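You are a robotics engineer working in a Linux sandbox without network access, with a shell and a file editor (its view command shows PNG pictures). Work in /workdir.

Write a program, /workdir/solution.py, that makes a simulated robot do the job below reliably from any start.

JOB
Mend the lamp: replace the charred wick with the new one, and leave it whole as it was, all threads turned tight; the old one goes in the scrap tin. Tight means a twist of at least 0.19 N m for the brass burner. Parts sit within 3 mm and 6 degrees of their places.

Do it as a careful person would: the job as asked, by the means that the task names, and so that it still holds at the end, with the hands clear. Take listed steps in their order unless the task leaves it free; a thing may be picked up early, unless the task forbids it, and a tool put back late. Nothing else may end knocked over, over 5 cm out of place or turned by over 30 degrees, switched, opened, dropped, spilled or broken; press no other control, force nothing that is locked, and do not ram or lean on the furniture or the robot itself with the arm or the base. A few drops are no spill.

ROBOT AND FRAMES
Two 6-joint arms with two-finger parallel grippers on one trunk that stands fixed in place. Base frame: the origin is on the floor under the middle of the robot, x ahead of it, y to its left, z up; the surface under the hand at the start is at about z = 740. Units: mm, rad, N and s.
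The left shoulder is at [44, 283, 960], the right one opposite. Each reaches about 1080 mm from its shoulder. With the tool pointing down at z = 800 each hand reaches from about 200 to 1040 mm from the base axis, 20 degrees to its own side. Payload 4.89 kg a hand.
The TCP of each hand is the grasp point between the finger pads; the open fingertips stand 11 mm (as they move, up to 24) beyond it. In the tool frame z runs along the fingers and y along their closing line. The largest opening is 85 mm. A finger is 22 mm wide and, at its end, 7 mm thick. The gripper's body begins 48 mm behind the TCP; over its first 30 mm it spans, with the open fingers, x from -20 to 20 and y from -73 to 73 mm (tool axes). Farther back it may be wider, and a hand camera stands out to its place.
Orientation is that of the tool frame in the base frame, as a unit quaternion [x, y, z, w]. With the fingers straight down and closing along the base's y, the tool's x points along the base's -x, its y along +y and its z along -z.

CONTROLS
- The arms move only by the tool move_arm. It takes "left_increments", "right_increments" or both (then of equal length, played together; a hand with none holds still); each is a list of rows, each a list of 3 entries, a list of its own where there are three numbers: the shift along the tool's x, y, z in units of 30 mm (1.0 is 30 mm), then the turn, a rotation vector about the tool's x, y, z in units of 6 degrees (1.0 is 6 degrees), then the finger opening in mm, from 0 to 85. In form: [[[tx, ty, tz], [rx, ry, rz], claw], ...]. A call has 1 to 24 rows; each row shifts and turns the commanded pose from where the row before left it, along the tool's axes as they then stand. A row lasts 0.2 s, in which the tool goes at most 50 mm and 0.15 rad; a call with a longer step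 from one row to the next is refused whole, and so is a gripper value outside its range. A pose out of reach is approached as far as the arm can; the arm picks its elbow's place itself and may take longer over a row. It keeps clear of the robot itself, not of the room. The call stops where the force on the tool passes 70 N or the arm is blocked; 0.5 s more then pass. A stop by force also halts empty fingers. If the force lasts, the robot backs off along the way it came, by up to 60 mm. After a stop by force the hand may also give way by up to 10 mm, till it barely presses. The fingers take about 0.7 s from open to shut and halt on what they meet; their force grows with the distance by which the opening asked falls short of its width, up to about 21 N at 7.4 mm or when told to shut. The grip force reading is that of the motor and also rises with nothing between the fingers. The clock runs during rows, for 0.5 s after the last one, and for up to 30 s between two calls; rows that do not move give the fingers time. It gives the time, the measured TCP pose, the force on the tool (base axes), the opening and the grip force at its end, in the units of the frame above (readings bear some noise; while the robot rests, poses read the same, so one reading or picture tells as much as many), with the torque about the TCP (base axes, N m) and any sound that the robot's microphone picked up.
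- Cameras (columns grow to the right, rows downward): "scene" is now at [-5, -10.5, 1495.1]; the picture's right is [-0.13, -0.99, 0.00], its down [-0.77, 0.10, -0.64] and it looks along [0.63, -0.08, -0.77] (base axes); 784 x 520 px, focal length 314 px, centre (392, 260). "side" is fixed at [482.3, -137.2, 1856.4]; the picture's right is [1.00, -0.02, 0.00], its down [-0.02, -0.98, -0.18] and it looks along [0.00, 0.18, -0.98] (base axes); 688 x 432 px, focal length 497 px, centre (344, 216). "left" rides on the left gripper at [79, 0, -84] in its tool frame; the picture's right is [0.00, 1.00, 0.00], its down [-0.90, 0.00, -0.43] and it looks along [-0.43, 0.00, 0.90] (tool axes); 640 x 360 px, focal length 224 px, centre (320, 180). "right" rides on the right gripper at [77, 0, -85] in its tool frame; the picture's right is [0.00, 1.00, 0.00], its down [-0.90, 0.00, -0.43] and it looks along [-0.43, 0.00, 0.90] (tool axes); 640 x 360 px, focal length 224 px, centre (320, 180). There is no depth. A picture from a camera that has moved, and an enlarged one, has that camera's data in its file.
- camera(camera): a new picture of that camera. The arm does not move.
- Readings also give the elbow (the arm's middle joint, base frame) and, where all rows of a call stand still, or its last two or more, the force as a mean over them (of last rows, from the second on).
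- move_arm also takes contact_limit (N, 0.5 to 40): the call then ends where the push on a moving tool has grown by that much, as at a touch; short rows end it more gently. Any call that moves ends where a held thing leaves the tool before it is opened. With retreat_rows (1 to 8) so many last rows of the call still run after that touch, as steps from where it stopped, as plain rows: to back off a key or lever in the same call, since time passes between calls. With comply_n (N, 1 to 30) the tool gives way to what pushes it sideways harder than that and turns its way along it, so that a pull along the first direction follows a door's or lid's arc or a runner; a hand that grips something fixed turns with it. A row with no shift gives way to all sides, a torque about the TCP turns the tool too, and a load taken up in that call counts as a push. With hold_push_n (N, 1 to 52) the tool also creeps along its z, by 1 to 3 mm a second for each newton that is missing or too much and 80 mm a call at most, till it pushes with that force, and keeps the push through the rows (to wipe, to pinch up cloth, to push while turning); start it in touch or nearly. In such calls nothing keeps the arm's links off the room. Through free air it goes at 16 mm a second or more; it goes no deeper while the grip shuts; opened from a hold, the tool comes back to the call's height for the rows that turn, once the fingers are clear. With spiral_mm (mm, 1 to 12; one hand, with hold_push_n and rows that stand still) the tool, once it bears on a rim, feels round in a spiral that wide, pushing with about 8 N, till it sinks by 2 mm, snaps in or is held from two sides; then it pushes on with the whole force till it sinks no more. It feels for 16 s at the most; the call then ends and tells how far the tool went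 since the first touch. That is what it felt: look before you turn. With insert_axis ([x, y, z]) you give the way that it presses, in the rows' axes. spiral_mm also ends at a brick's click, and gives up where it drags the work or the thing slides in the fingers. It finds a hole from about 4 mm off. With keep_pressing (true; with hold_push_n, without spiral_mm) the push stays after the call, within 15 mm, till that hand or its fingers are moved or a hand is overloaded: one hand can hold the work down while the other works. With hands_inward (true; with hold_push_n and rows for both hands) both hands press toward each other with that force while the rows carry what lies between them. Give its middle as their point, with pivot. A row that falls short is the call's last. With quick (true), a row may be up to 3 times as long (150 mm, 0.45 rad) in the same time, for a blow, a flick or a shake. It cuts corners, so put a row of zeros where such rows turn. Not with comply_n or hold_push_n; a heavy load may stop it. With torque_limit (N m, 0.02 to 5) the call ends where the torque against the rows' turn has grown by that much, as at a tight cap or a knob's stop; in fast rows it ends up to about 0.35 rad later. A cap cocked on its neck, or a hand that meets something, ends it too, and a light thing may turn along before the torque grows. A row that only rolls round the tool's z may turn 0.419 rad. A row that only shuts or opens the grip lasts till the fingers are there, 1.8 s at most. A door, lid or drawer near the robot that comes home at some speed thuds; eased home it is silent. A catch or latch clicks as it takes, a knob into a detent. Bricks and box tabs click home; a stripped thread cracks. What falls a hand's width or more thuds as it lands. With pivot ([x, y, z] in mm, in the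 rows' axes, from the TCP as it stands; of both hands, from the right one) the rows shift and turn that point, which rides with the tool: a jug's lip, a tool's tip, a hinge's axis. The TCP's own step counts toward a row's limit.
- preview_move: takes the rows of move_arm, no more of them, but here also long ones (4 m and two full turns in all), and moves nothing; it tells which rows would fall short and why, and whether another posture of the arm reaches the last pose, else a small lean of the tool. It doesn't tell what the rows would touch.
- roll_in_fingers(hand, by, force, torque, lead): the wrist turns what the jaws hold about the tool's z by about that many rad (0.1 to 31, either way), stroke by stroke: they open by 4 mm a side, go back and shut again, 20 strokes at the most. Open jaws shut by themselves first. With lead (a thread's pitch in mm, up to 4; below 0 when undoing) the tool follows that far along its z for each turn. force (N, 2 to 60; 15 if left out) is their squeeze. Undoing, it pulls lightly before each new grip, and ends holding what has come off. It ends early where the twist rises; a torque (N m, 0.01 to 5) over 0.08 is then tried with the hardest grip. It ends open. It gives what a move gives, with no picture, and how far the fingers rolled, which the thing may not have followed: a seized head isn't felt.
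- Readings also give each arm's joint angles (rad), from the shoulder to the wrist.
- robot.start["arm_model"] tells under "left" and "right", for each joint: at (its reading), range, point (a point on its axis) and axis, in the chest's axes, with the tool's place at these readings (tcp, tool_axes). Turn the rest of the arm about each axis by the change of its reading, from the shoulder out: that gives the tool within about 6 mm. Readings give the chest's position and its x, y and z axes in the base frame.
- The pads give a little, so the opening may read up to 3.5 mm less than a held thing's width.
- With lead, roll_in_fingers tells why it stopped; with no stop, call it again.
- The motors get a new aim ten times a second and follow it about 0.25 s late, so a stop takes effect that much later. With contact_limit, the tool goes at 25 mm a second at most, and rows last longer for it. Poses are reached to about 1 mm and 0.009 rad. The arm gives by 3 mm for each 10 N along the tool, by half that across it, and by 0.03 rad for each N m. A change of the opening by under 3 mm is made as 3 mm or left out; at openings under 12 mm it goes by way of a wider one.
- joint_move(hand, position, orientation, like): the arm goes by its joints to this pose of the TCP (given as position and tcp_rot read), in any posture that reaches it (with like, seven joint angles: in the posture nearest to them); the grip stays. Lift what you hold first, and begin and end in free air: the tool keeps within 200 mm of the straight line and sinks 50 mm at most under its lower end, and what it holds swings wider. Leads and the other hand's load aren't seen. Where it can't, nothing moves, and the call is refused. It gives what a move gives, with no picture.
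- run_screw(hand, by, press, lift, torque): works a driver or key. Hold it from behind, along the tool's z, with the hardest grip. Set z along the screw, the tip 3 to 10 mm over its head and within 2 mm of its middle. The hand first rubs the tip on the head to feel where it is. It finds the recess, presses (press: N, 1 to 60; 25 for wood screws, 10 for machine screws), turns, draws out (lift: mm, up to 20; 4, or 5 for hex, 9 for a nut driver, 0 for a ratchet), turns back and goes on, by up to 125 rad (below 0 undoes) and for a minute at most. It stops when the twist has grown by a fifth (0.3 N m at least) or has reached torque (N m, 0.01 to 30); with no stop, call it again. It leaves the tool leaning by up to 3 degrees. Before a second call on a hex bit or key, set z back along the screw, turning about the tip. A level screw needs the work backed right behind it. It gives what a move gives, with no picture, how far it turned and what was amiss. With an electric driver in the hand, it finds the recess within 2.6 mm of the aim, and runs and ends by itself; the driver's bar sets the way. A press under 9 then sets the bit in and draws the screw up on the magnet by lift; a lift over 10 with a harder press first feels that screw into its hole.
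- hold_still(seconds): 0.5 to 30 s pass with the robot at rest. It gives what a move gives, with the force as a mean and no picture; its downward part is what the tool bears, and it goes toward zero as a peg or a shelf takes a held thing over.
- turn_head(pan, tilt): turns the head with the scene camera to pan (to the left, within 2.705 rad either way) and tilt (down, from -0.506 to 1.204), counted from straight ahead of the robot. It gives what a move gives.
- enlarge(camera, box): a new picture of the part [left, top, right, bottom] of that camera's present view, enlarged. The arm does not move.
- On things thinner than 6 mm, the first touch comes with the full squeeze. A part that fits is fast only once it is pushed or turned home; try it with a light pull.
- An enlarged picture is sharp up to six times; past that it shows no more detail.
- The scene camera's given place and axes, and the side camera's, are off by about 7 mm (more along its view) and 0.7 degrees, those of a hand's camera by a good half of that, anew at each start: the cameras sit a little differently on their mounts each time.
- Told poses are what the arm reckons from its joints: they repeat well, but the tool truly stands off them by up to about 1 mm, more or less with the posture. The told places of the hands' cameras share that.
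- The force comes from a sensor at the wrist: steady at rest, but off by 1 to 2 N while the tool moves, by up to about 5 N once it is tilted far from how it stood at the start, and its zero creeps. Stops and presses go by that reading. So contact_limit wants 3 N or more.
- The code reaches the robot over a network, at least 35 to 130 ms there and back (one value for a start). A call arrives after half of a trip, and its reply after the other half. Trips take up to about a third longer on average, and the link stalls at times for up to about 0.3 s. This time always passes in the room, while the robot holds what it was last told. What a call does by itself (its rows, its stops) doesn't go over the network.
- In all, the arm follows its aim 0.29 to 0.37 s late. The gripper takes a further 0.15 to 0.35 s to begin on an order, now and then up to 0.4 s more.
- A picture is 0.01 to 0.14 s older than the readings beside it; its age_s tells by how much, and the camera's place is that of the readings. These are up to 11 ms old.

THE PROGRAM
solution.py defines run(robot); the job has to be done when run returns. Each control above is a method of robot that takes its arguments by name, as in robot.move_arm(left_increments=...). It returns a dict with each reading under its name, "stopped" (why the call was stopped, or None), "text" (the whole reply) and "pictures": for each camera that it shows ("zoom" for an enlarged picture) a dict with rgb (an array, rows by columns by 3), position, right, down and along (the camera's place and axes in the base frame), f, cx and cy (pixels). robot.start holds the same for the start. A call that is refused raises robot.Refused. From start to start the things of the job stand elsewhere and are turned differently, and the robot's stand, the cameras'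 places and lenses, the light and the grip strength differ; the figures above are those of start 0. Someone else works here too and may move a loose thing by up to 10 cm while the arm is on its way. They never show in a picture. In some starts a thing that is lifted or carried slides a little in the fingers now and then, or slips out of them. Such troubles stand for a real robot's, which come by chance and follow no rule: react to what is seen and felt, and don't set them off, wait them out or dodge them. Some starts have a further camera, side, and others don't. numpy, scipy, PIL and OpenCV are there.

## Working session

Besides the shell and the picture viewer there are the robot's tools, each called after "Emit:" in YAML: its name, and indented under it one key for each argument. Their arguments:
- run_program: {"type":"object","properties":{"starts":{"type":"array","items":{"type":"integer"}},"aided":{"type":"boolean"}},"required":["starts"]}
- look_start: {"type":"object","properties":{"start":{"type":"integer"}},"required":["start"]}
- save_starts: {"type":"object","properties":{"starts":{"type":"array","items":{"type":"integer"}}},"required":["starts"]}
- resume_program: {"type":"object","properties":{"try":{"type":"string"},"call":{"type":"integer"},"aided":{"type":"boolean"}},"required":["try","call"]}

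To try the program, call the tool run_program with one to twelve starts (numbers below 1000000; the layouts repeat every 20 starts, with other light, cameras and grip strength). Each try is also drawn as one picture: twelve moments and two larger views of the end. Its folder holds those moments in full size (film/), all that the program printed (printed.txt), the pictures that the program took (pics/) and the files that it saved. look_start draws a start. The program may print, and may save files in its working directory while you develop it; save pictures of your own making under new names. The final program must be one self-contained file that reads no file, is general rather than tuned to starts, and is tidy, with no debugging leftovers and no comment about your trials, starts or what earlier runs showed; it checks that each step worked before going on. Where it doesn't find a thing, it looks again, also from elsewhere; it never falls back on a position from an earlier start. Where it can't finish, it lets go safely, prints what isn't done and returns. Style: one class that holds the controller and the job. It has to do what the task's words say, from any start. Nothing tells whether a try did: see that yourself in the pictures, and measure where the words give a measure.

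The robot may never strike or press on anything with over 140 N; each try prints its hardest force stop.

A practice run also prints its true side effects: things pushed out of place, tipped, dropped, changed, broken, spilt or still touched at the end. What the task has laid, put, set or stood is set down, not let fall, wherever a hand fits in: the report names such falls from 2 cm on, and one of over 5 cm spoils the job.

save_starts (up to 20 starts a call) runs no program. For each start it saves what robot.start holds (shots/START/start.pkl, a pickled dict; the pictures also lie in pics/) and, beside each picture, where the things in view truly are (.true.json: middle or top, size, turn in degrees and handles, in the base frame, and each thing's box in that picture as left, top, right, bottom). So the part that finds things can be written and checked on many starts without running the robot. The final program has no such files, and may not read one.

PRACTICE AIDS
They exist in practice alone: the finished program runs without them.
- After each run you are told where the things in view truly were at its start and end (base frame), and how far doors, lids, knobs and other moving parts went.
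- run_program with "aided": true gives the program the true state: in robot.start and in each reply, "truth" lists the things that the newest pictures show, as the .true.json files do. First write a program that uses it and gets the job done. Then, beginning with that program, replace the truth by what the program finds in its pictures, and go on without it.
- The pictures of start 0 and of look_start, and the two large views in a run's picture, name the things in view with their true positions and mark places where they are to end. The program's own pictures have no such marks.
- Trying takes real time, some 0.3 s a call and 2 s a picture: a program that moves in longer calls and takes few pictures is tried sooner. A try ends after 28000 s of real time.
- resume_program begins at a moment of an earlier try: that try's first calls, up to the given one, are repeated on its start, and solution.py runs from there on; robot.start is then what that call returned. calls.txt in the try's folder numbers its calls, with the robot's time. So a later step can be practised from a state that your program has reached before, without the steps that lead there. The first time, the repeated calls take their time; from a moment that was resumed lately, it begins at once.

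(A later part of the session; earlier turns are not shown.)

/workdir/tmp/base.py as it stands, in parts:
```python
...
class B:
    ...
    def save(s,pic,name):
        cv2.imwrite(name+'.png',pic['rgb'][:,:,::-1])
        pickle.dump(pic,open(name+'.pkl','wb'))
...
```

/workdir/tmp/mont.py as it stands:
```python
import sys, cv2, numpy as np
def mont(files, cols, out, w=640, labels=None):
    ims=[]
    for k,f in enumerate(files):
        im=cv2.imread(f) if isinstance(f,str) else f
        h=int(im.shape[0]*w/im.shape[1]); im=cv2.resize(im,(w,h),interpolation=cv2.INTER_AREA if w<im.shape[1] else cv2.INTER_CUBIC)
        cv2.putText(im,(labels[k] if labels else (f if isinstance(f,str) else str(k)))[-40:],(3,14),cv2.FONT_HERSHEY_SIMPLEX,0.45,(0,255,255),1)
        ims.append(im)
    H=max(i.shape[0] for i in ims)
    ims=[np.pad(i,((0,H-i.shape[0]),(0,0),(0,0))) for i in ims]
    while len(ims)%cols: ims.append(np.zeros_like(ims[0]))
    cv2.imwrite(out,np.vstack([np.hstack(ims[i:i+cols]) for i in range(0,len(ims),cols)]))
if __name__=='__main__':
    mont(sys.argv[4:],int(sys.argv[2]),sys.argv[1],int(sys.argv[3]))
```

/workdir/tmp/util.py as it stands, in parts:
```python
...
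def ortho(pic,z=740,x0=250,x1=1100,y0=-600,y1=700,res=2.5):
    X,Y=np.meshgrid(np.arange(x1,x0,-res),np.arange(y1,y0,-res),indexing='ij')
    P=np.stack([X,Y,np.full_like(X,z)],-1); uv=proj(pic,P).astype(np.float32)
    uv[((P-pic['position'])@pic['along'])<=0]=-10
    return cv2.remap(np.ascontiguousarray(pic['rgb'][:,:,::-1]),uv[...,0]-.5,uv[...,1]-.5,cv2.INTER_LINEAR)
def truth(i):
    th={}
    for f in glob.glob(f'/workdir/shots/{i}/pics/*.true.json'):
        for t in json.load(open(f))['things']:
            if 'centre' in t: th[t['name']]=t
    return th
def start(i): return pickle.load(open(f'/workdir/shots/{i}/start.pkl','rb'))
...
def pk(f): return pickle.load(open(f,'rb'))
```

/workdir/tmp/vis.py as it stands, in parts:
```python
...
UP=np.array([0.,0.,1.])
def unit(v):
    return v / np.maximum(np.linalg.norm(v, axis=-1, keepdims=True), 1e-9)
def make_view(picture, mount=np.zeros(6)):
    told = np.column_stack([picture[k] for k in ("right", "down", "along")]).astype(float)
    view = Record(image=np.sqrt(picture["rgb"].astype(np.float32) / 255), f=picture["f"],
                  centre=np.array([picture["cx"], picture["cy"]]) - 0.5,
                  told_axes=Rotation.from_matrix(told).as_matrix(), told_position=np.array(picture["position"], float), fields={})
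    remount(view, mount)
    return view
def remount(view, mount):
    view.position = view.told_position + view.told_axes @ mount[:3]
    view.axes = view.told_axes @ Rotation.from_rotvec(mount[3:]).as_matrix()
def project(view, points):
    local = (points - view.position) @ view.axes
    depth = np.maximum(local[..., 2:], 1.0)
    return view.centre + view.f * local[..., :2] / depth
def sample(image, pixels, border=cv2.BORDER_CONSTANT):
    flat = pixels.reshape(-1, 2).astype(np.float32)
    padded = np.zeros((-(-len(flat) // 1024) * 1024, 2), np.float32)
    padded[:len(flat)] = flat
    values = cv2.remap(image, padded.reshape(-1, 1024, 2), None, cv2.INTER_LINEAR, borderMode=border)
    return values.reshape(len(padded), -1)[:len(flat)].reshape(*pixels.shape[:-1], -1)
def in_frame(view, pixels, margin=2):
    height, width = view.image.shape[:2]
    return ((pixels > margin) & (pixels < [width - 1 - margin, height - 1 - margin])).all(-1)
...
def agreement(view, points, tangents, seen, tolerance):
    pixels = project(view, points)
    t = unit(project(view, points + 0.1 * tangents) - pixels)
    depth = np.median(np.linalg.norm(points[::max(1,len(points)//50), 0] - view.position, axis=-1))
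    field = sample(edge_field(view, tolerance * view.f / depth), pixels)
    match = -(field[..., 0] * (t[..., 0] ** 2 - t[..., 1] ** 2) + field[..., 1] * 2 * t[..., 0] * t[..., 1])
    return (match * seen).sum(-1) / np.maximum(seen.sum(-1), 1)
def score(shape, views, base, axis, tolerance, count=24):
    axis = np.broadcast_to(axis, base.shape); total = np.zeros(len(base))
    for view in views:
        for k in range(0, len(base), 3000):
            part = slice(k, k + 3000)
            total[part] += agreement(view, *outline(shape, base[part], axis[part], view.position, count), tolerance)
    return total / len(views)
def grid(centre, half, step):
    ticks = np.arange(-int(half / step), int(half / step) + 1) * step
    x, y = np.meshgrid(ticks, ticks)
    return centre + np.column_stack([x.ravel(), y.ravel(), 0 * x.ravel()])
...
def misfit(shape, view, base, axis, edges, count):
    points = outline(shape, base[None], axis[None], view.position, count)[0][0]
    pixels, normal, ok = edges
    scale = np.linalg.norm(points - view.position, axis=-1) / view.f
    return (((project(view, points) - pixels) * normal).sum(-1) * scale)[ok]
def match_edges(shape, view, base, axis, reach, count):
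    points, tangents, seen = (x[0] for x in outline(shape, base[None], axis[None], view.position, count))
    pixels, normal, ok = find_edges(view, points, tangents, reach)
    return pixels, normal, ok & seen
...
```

```bash
cd /workdir/tmp && cat >> vis.py <<'EOF'
def posed(shape, base, axis, change):
    """poses after shifts (mm) and tilts (rad) about the part's top"""
    side = unit(np.cross(axis, [1., 0, 0] if abs(axis[0]) < 0.9 else [0, 1., 0])); front = np.cross(side, axis)
    new_axis = unit(axis + change[:, 3:4] * front + change[:, 4:5] * side)
    return base + change[:, :3] + shape.height * (axis - new_axis), new_axis
def search(shape, views, base, axis, spread, fine=0.3):
    spread = np.array(spread, float)
    lever = np.array([1, 1, 1] + [max(shape.height, shape.radius) / 2] * 2)
    rng = np.random.default_rng(0); extent = spread * lever
    step = fine
    while np.prod(np.maximum(extent / step, 1)) > 4000: step *= 1.2
    changes = np.vstack([np.zeros(5), rng.uniform(-1, 1, (int(np.prod(np.maximum(extent / step, 1))) + 200, 5)) * spread])
    while True:
        values = score(shape, views, *posed(shape, base, axis, changes), step)
        best = changes[np.argsort(-values)[:24]]
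        if step <= fine * 0.7: break
        jitter = rng.normal(size=(24, 24, 5)) * np.minimum(step * 0.7 / lever, spread / 2)
        jitter[:, 0] = 0
        changes = np.clip((best[:, None] + jitter).reshape(-1, 5), -spread, spread)
        step *= 0.75
    b, a = posed(shape, base, axis, best[:1])
    return b[0], a[0], values.max()
EOF
cat > t2.py <<'EOF'
from util import *
from vis import *
def calib(pics,T):
    views=[make_view(p) for p in pics]
    x=np.r_[np.zeros(6),T]
    S=Record(rings=[(28.03,105,180),(24.88,105,180)],sides=[],radius=28.,height=105)
    R=[search(S,[v],T,UP,[14,14,10,0,0]) for v in views]; bases=[r[0] for r in R]
    for it,reach in enumerate((0.8,0.6)):
        E=[match_edges(S,v,b,UP,reach,72) for v,b in zip(views,bases)]
        def res(x):
            for v in views: remount(v,x[:6])
            return np.concatenate([misfit(S,v,x[6:9],UP,e,72)/0.15 for v,e in zip(views,E)]+[x[:3]/3,x[3:6]/0.007,[(x[8]-838)/0.05]])
        x=least_squares(res,x,loss='soft_l1',x_scale=[1,1,1,.003,.003,.003,1,1,1]).x; res(x); bases=[x[6:9]]*5
    print(x[:3].round(1),np.degrees(x[3:6]).round(2),(x[6:9]-T).round(1),[round(float(r[2]),2) for r in R],[(round(float(np.std(misfit(S,v,x[6:9],UP,e,72))),2),int(e[2].sum())) for v,e in zip(views,E)])
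    return x
if __name__=='__main__':
  for i in range(20,30):
    D=pk(f'../runs/011_start{i}/data.pkl'); T=np.array(D['truth']['oil lamp font']['centre'][:2]+[838.])
    calib([D['C%d'%k] for k in range(5)],T)
EOF
time python3 t2.py
```

```text
[ 1.4 -2.9  8.8] [-0.15  0.03  0.12] [ 0.9 -0.8  0. ] [0.77, 0.81, 0.73, 0.79, 0.8] [(0.1, 141), (0.12, 143), (0.11, 137), (0.08, 141), (0.09, 140)]
[ 0.6 -5.1  1.7] [ 0.42  0.15 -0.41] [-0.6 -0.   0. ] [0.88, 0.88, 0.87, 0.94, 0.91] [(0.06, 144), (0.05, 144), (0.05, 144), (0.05, 144), (0.06, 143)]
[-0.1 -0.9  6.3] [0.06 0.04 0.11] [-0.5 -0.2 -0. ] [0.85, 0.81, 0.84, 0.87, 0.89] [(0.14, 144), (0.13, 141), (0.12, 144), (0.07, 141), (0.07, 143)]
[-0.6 -2.1 -2.3] [ 0.42  0.3  -0.03] [-0.2 -0.3  0. ] [0.86, 0.86, 0.88, 0.89, 0.89] [(0.1, 144), (0.07, 144), (0.07, 141), (0.06, 139), (0.07, 144)]
[ 1.7 -0.5 -6.9] [-0.23 -0.3  -0.31] [-0.4  0.1 -0. ] [0.88, 0.87, 0.88, 0.88, 0.91] [(0.12, 144), (0.11, 143), (0.07, 144), (0.12, 138), (0.09, 144)]
[-0.6 -0.5  3.6] [0.2  0.04 0.39] [-0.6 -0.8 -0. ] [0.88, 0.86, 0.87, 0.89, 0.9] [(0.17, 144), (0.08, 144), (0.08, 144), (0.07, 140), (0.05, 143)]
[-0.9  1.1 -2.9] [-0.5  -0.36  0.07] [ 0.4 -1.1  0. ] [0.9, 0.9, 0.91, 0.85, 0.88] [(0.08, 144), (0.07, 143), (0.05, 144), (0.07, 133), (0.07, 144)]
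[-1.6 -3.5 -3.2] [ 0.09 -0.26  0.02] [-0.7 -0.   0. ] [0.93, 0.92, 0.92, 0.92, 0.93] [(0.12, 144), (0.09, 143), (0.08, 143), (0.08, 141), (0.07, 144)]
[-0.3  3.  -6.7] [ 0.11 -0.1  -0.05] [-0.1  0.9 -0. ] [0.82, 0.89, 0.83, 0.82, 0.86] [(0.06, 135), (0.06, 142), (0.07, 139), (0.1, 134), (0.08, 140)]
[1.6 2.  2.9] [-0.41  0.15 -0.05] [-0.1 -0.1  0. ] [0.86, 0.86, 0.86, 0.83, 0.88] [(0.11, 144), (0.07, 144), (0.07, 144), (0.07, 134), (0.08, 143)]
real	0m13.955s
user	0m13.815s
sys	0m0.392s
```

Emit:
run_program:
  starts: [6]
  aided: true

```text
start 6: the program ran to its end; ended at 29 s after 26 calls; force stops 0; side effects: none; picture: runs/012_start6/film.png
truly, at the start (base frame, mm): oil lamp font middle [576.0, 54.0, 797.0], turned -112.0 degrees; wick middle [685.0, 230.0, 755.0], turned -82.0 degrees; glass chimney middle [576.0, 54.0, 896.0], turned -112.0 degrees; milk glass shade middle [576.0, 54.0, 890.0], turned -112.0 degrees; brass burner middle [576.0, 54.0, 842.0], turned -112.0 degrees; scrap tin top [550.0, -133.0, 744.0], turned -39.0 degrees; scrap tin middle [550.0, -133.0, 751.0], turned -39.0 degrees
truly, at the end (base frame, mm): oil lamp font middle [576.0, 54.0, 797.0], turned -112.0 degrees; wick middle [685.0, 230.0, 755.0], turned -82.0 degrees; glass chimney middle [576.0, 54.0, 896.0], turned -112.0 degrees; milk glass shade middle [576.0, 54.0, 890.0], turned -112.0 degrees; brass burner middle [576.0, 54.0, 842.0], turned -112.0 degrees; scrap tin top [550.0, -133.0, 744.0], turned -39.0 degrees; scrap tin middle [550.0, -133.0, 751.0], turned -39.0 degrees; brass stem middle [495.0, -580.0, 762.0], turned -90.0 degrees; scrolled arm middle [633.0, -607.0, 781.0], turned 0.0 degrees; scrolled arm middle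 [633.0, -649.0, 781.0], turned 0.0 degrees; ruby bead middle [495.0, -647.0, 754.0], turned -90.0 degrees
{'oil lamp font': ([576.0, 54.0], -112.0), 'wick': ([685.0, 230.0], -82.0), 'scrap tin': ([550.0, -133.0], -39.0)}
```

```bash
cd /workdir/tmp && cat > t3.py <<'EOF'
from t2 import *
from scipy.ndimage import maximum_filter
D=pk('../runs/012_start6/data.pkl'); x=calib([D['C%d'%k] for k in range(5)],np.array([576,54,838.])); np.save('m6.npy',x)
def rz(name,pics,base,rmax,z0,z1,arc=180,thr=0.5,n=14):
    views=[make_view(pk('../runs/'+p+'.pkl'),x[:6]) for p in pics]
    rs=np.arange(4,rmax,0.2); zs=np.arange(z0,z1,0.5); M=np.zeros((len(rs),len(zs)))
    B=np.array(base)+zs[:,None]*UP
    for i,r in enumerate(rs): M[i]=score(Record(rings=[(r,0,arc)],sides=[],radius=r),views,B,UP,0.15,48)
    pkx=np.argwhere((M==maximum_filter(M,(7,13)))&(M>thr)); pkx=sorted(pkx,key=lambda k:-M[tuple(k)])[:n]
    print(name,arc,sorted([(round(float(rs[i]),1),float(zs[j]),round(float(M[i,j]),2)) for i,j in pkx]))
L=x[6:8]
rz('burner',['003_start6/above3_z'],[*L,818],68,0,52)
rz('burner',['003_start6/above3_z'],[*L,818],68,0,52,70,0.7)
rz('burner',['003_start6/above2_z'],[*L,818],68,0,52,120,0.5)
rz('chimney',['003_start6/above2_z'],[*L,831],32,100,135)
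rz('old',['007_start6/old_z'],[L[0]+.6,L[1],827],25,-20,33)
rz('old',['007_start6/old_z'],[L[0]+.6,L[1],827],25,-20,33,75,0.7)
rz('tube',['007_start6/tube_z'],[L[0]+.6,L[1],740],25,70,118,120)
rz('new',['008_start6/new_z'],[685,229.8,740],15,-2,33)
rz('new',['008_start6/new_z'],[685,229.8,740],15,-2,33,70,0.7)
rz('newon',['008_start6/new_on'],[L[0]+.6,L[1],827],25,-20,33)
EOF
time python3 t3.py
```

```text
[-1.4 -0.6  4.6] [0.24 0.14 0.45] [-1.1 -1.1  0. ] [0.87, 0.87, 0.87, 0.89, 0.91] [(0.07, 144), (0.09, 143), (0.08, 144), (0.07, 140), (0.08, 144)]
burner 180 [(6.2, 39.5, 0.85), (9.2, 49.0, 0.96), (14.6, 47.0, 0.92), (16.4, 43.5, 0.63), (17.8, 39.5, 0.7), (24.6, 30.0, 0.85), (27.2, 29.5, 0.61), (50.8, 17.0, 0.89), (53.0, 42.5, 0.6), (60.4, 20.5, 0.94), (60.6, 0.0, 0.59), (62.0, 25.5, 0.97), (63.6, 14.5, 0.69), (64.2, 26.0, 0.88)]
burner 70 [(7.4, 43.0, 0.94), (9.2, 48.5, 0.95), (14.6, 47.0, 0.95), (24.8, 32.0, 0.84), (50.8, 17.0, 0.78), (51.0, 21.5, 0.77), (60.4, 20.5, 0.94), (61.6, 40.5, 0.81), (62.0, 25.0, 0.96), (64.0, 28.0, 0.79)]
burner 120 [(9.4, 49.5, 0.67), (14.6, 47.0, 0.55), (29.6, 51.5, 0.61), (51.0, 16.5, 0.69), (60.6, 19.5, 0.63), (61.2, 35.5, 0.6), (62.0, 25.5, 0.65), (64.0, 27.0, 0.59)]
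chimney 180 [(15.8, 130.0, 0.87), (17.8, 130.0, 0.84)]
old 180 [(6.8, 28.0, 0.88), (7.8, 28.5, 0.84), (9.4, 30.0, 0.68), (9.8, 23.5, 0.52), (12.0, 19.0, 0.51), (12.2, 30.0, 0.78), (13.2, 13.0, 0.54), (19.2, 1.5, 0.51)]
old 75 [(6.8, 28.5, 0.88), (9.4, 30.0, 0.83), (12.2, 30.5, 0.74), (12.4, 9.5, 0.9), (12.6, 0.0, 0.81)]
tube 120 [(6.8, 114.5, 0.95), (9.0, 87.0, 0.63), (19.0, 86.5, 0.54), (20.2, 78.5, 0.52), (23.0, 75.5, 0.62)]
new 180 [(9.6, 27.5, 0.88), (12.4, 27.5, 0.76)]
new 70 [(9.6, 27.5, 0.89), (12.4, 28.0, 0.81), (12.8, 8.5, 0.79)]
newon 180 [(6.8, 27.5, 0.9), (9.4, 31.0, 0.87), (9.6, 23.5, 0.56), (12.2, 31.0, 0.82), (13.0, 13.5, 0.59), (19.2, 0.5, 0.53)]
real	0m5.761s
user	0m5.558s
sys	0m0.258s
```

```bash
cd /workdir/tmp && cat > t1.py <<'EOF'
from util import *
ims=[]
for i in (20,22,24,27,29):
    D=pk(f'../runs/011_start{i}/data.pkl')
    o=ortho(D['B'],res=4); f=cv2.GaussianBlur(o.astype(np.float32),(0,0),1.2)+8; lg=np.log(f)
    s=lg[...,2]-lg[...,0]
    g=np.sqrt(sum((cv2.Sobel(lg,cv2.CV_32F,*d)/8)**2 for d in((1,0),(0,1))).sum(-1))
    ims+=[o,cv2.applyColorMap(np.clip(s/0.8*255,0,255).astype(np.uint8),cv2.COLORMAP_TURBO),cv2.applyColorMap(np.clip(g/0.08*255,0,255).astype(np.uint8),cv2.COLORMAP_TURBO)]
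mont([ims[3*j+k] for k in range(3) for j in range(5)],5,'a.png',380)
EOF
python3 t1.py
```

```text
(no output)
```

View /workdir/tmp/a.png

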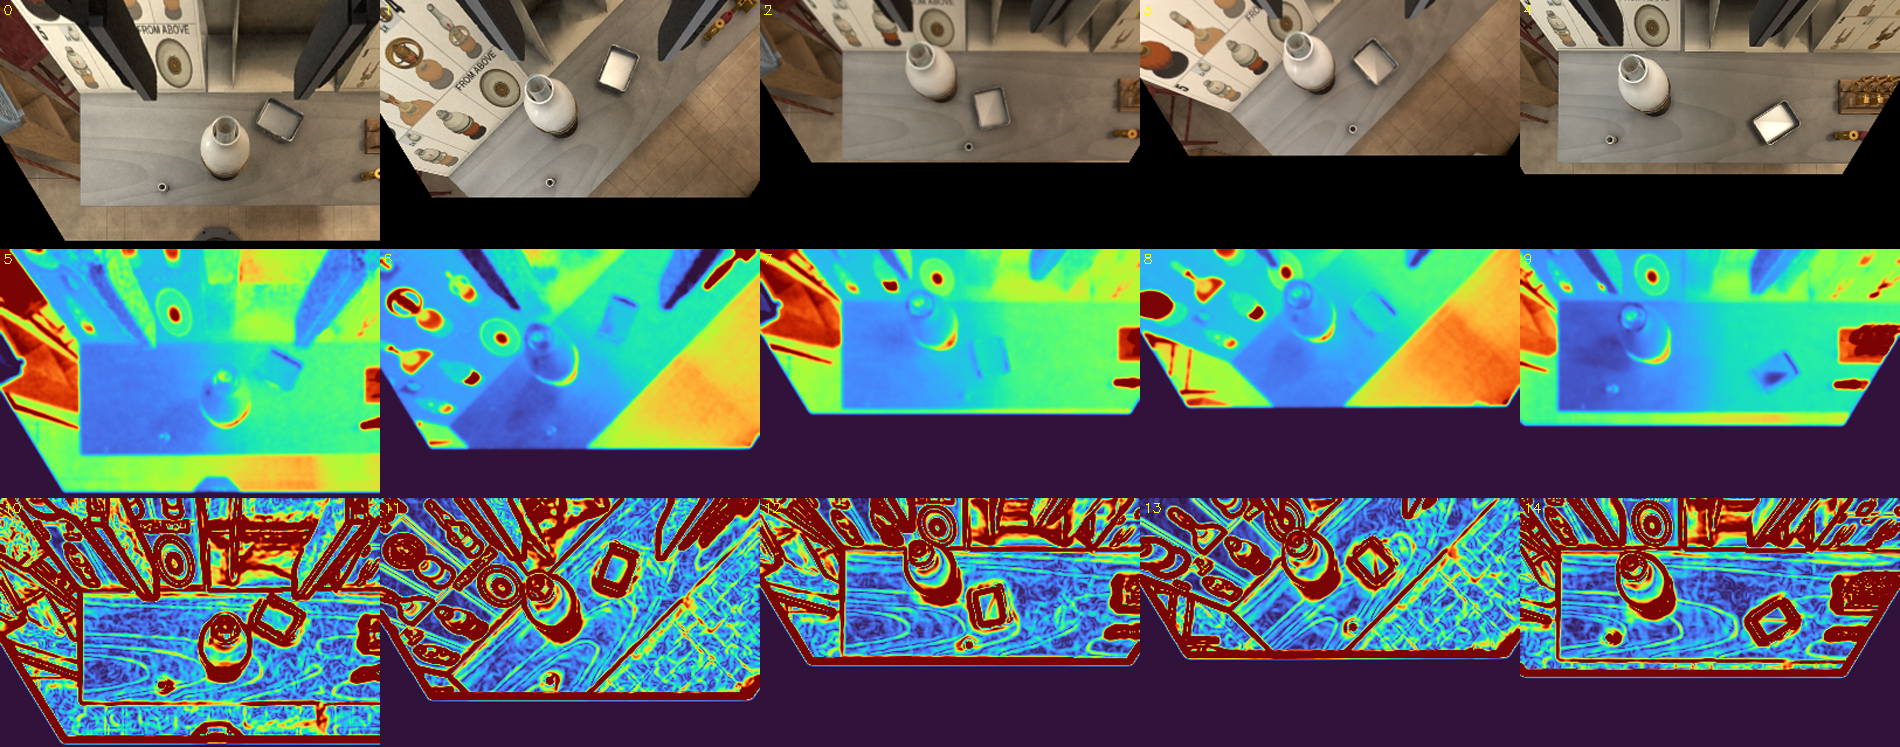

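```bash
cd /workdir/tmp && cat >> vis.py <<'EOF'
def shape_of(height, radius, rings, profile=()):
    return Record(height=height, radius=radius, rings=rings, sides=list(zip(profile[:-1], profile[1:])))
TABLE_Z=740.
SHADE=shape_of(105,60,[(28.03,105,180),(24.88,105,180)],[(60,2),(60,25),(54,53),(39,73),(27.5,82)])
LAMP=shape_of(221,60,[(28,203,180),(17.8,221,120),(64.2,104,90),(56,2,60)],[(60,104),(60,123),(54,151),(39,171),(27.5,180)])
WICK=shape_of(30,12.6,[(12.25,30,180),(9.5,30,180),(12.6,10,70),(12.6,0,70)],[(12.4,0),(12.3,30)])
def tin_score(views, centres, yaws, tolerance):
    t=np.linspace(-0.8,0.8,7); one=np.ones(7)
    rim=np.vstack([np.c_[64*t,49*one],np.c_[64*t,-49*one],np.c_[64*one,49*t],np.c_[-64*one,49*t]])
    along=np.repeat([[1.,0],[0,1.]],14,0)
    out=[]
    for yaw in yaws:
        turn=Rotation.from_euler('z',yaw).as_matrix()[:,:2]
        points=centres[:,None]+rim@turn.T+22*UP
        out.append(np.max([agreement(v,points,along@turn.T,np.ones(points.shape[:2],bool),tolerance) for v in views],0))
    return np.array(out)
CELL=4.
XS,YS=np.meshgrid(np.arange(200,1200,CELL),np.arange(-800,800,CELL),indexing='ij')
CELLS=np.dstack([XS,YS,np.full_like(XS,TABLE_Z)])
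def disc(r): 
    n=int(round(r/CELL)); return cv2.getStructuringElement(cv2.MORPH_ELLIPSE,(2*n+1,2*n+1))
def bare_table(view, near):
    pixels=project(view,CELLS)
    top=sample(cv2.GaussianBlur(view.image,(0,0),0.8),pixels,cv2.BORDER_REPLICATE)
    light=2*np.log(cv2.GaussianBlur(top,(0,0),1.0)+0.05)
    steep=lambda a:np.hypot(cv2.Sobel(a,cv2.CV_32F,1,0),cv2.Sobel(a,cv2.CV_32F,0,1))/8
    smooth=(steep(light.mean(-1))<0.04)&(steep(light[...,0]-light[...,2])<0.02)&in_frame(view,pixels)
    core=cv2.erode(smooth.astype(np.uint8),disc(8))
    count,labels=cv2.connectedComponents(core,connectivity=4)
    distance=np.linalg.norm(CELLS[...,:2]-near[:2],axis=-1)
    votes=np.bincount(labels[(distance>60)&(distance<100)],minlength=count); votes[0]=0
    sizes=np.bincount(labels.ravel())*CELL**2
    keep=(votes>=0.3*votes.max())&(votes>0)&(sizes>150**2)
    return cv2.dilate(keep[labels].astype(np.uint8),disc(12))>0
EOF
cat > t3.py <<'EOF'
from util import *
from vis import *
import time
for i in range(20):
    s=start(i); T=np.array(truth(i)['oil lamp font']['centre'][:2])
    t=time.time()
    views=[make_view(p) for k,p in s['pictures'].items() if k!='side']
    g=grid(np.array([680,0,740.]),450,8)
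    S=np.array([score(LAMP,[v],g,UP,5,16) for v in views]); tot=S.sum(0); k=tot.argmax()
    far=np.linalg.norm(g[:,:2]-T,axis=1)>60
    print(i,(g[k,:2]-T),S[:,k].round(2),round(tot[k],2),round(tot[far].max(),2),round(time.time()-t,1))
EOF
python3 t3.py; cat > t4.py <<'EOF'
from t2 import *
ims=[]
for i in range(20,30):
    D=pk(f'../runs/011_start{i}/data.pkl'); T=np.array(D['truth']['oil lamp font']['centre'][:2]+[838.])
    x=calib([D['C%d'%k] for k in range(5)],T)
    views=[make_view(D[k],x[:6]) for k in 'AB']
    F=[bare_table(v,T) for v in views]; free=F[0]|F[1]
    hull=cv2.convexHull(np.argwhere(free)[:,::-1].astype(np.int32)); top=cv2.fillConvexPoly(np.zeros(free.shape,np.uint8),hull,1)>0
    P=CELLS[free][:,:2]; A=np.radians(np.arange(-89,90,.5)); N=np.c_[np.cos(A),np.sin(A)]; Hp=CELLS[hull[:,0,1],hull[:,0,0],:2]; w=np.ptp(Hp@N.T,axis=0)
    g=CELLS[top]; W=np.array(D['truth']['wick']['centre'][:2]); TT=np.array(D['truth']['scrap tin']['centre'][:2])
    S=np.array([score(WICK,[v],g,UP,2,12) for v in views]); m=S.max(0); k=m.argmax(); far=np.linalg.norm(g[:,:2]-W,axis=1)>25
    mm=S.mean(0)
    g2=CELLS[::2,::2][top[::2,::2]]; yaws=np.radians(np.arange(0,180,10)); S2=tin_score(views,g2,yaws,4); a,b=np.unravel_index(S2.argmax(),S2.shape); far2=np.linalg.norm(g2[:,:2]-TT,axis=1)>40
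    print('   ',i,'wall',np.degrees(A[w.argmin()]),w.min().round(),(Hp@N[w.argmin()]).max().round(),'wick',g[k,:2]-W,S[:,k].round(2),m[far].max().round(2),mm[far].max().round(2),'tin',g2[b,:2]-TT,(a*10-D['truth']['scrap tin']['yaw'])%180,S2.max().round(2),S2[:,far2].max().round(2))
    im=(sample(views[1].image,project(views[1],CELLS))[...,::-1]**2*255).astype(np.uint8); im[F[0],1]=200; im[F[1],2]=200
    ims.append(np.ascontiguousarray(im[::-1,::-1]))
mont(ims,5,'a.png',380)
EOF
python3 t4.py | grep wall
```

```text
0 [-2. -1.] [0.32 0.26 0.58] 1.16 0.39 0.8
1 [-18.  26.] [0.36 0.13 0.08] 0.58 0.33 0.7
2 [3. 1.] [0.15 0.47 0.38] 1.0 0.48 0.8
3 [-3.  0.] [0.52 0.47 0.25] 1.24 0.37 1.0
4 [-4.  6.] [0.25 0.02 0.26] 0.53 0.44 0.7
5 [ 1. -3.] [0.11 0.41 0.46] 0.98 0.43 0.8
6 [ 0. -6.] [0.12 0.4  0.63] 1.15 0.36 0.7
7 [4. 2.] [0.25 0.38 0.3 ] 0.93 0.44 0.8
8 [-1. -3.] [0.27 0.46 0.5 ] 1.24 0.43 0.7
9 [-4. -4.] [0.27 0.26 0.23] 0.76 0.36 0.7
10 [5. 3.] [0.22 0.43 0.38] 1.02 0.46 0.7
11 [ 4. -3.] [0.33 0.33 0.42] 1.07 0.4 0.7
12 [ 0. -5.] [0.26 0.44 0.24] 0.94 0.42 0.7
13 [10. 11.] [0.37 0.1  0.23] 0.7 0.37 0.8
14 [-1.  3.] [0.34 0.44 0.37] 1.16 0.35 1.0
15 [-1. -5.] [0.3  0.16 0.52] 0.98 0.43 1.1
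16 [-5. -2.] [0.17 0.38 0.33] 0.88 0.49 0.9
17 [3. 1.] [0.24 0.22 0.18] 0.64 0.43 0.7
18 [ 1. -2.] [0.4  0.42 0.51] 1.32 0.42 0.7
19 [-9.  4.] [0.32 0.32 0.22] 0.86 0.47 0.7
    20 wall 0.0 384.0 788.0 wick [ 1. -2.] [0.72 0.55] 0.5 0.39 tin [-4.  2.] 179.0 0.6 0.43
    21 wall 0.0 380.0 932.0 wick [-222. -813.] [0.   0.53] 0.53 0.27 tin [-7.  1.] 1.0 0.69 0.5
    22 wall 45.0 373.0 679.0 wick [0. 2.] [0.72 0.68] 0.53 0.4 tin [-5. -3.] 2.0 0.63 0.42
    23 wall 0.0 376.0 880.0 wick [ 1. -1.] [0.77 0.52] 0.57 0.29 tin [2. 1.] 177.0 0.69 0.54
    24 wall 0.0 380.0 932.0 wick [-1. -2.] [0.72 0.73] 0.53 0.26 tin [-1.  1.] 177.0 0.69 0.46
    25 wall 0.0 380.0 880.0 wick [-143. -807.] [0.   0.53] 0.53 0.27 tin [-7.  1.] 178.0 0.68 0.52
    26 wall 0.0 384.0 784.0 wick [-1. -2.] [0.54 0.47] 0.52 0.26 tin [-6. 29.] 179.0 0.69 0.46
    27 wall 45.0 373.0 781.0 wick [0. 0.] [0.58 0.77] 0.5 0.41 tin [-5. -1.] 178.0 0.57 0.4
    28 wall 0.5 387.0 836.0 wick [1. 0.] [0.56 0.46] 0.53 0.3 tin [0. 7.] 1.0 0.73 0.44
    29 wall 0.0 384.0 936.0 wick [0. 0.] [0.76 0.61] 0.53 0.27 tin [-6. 24.] 177.0 0.73 0.6
```

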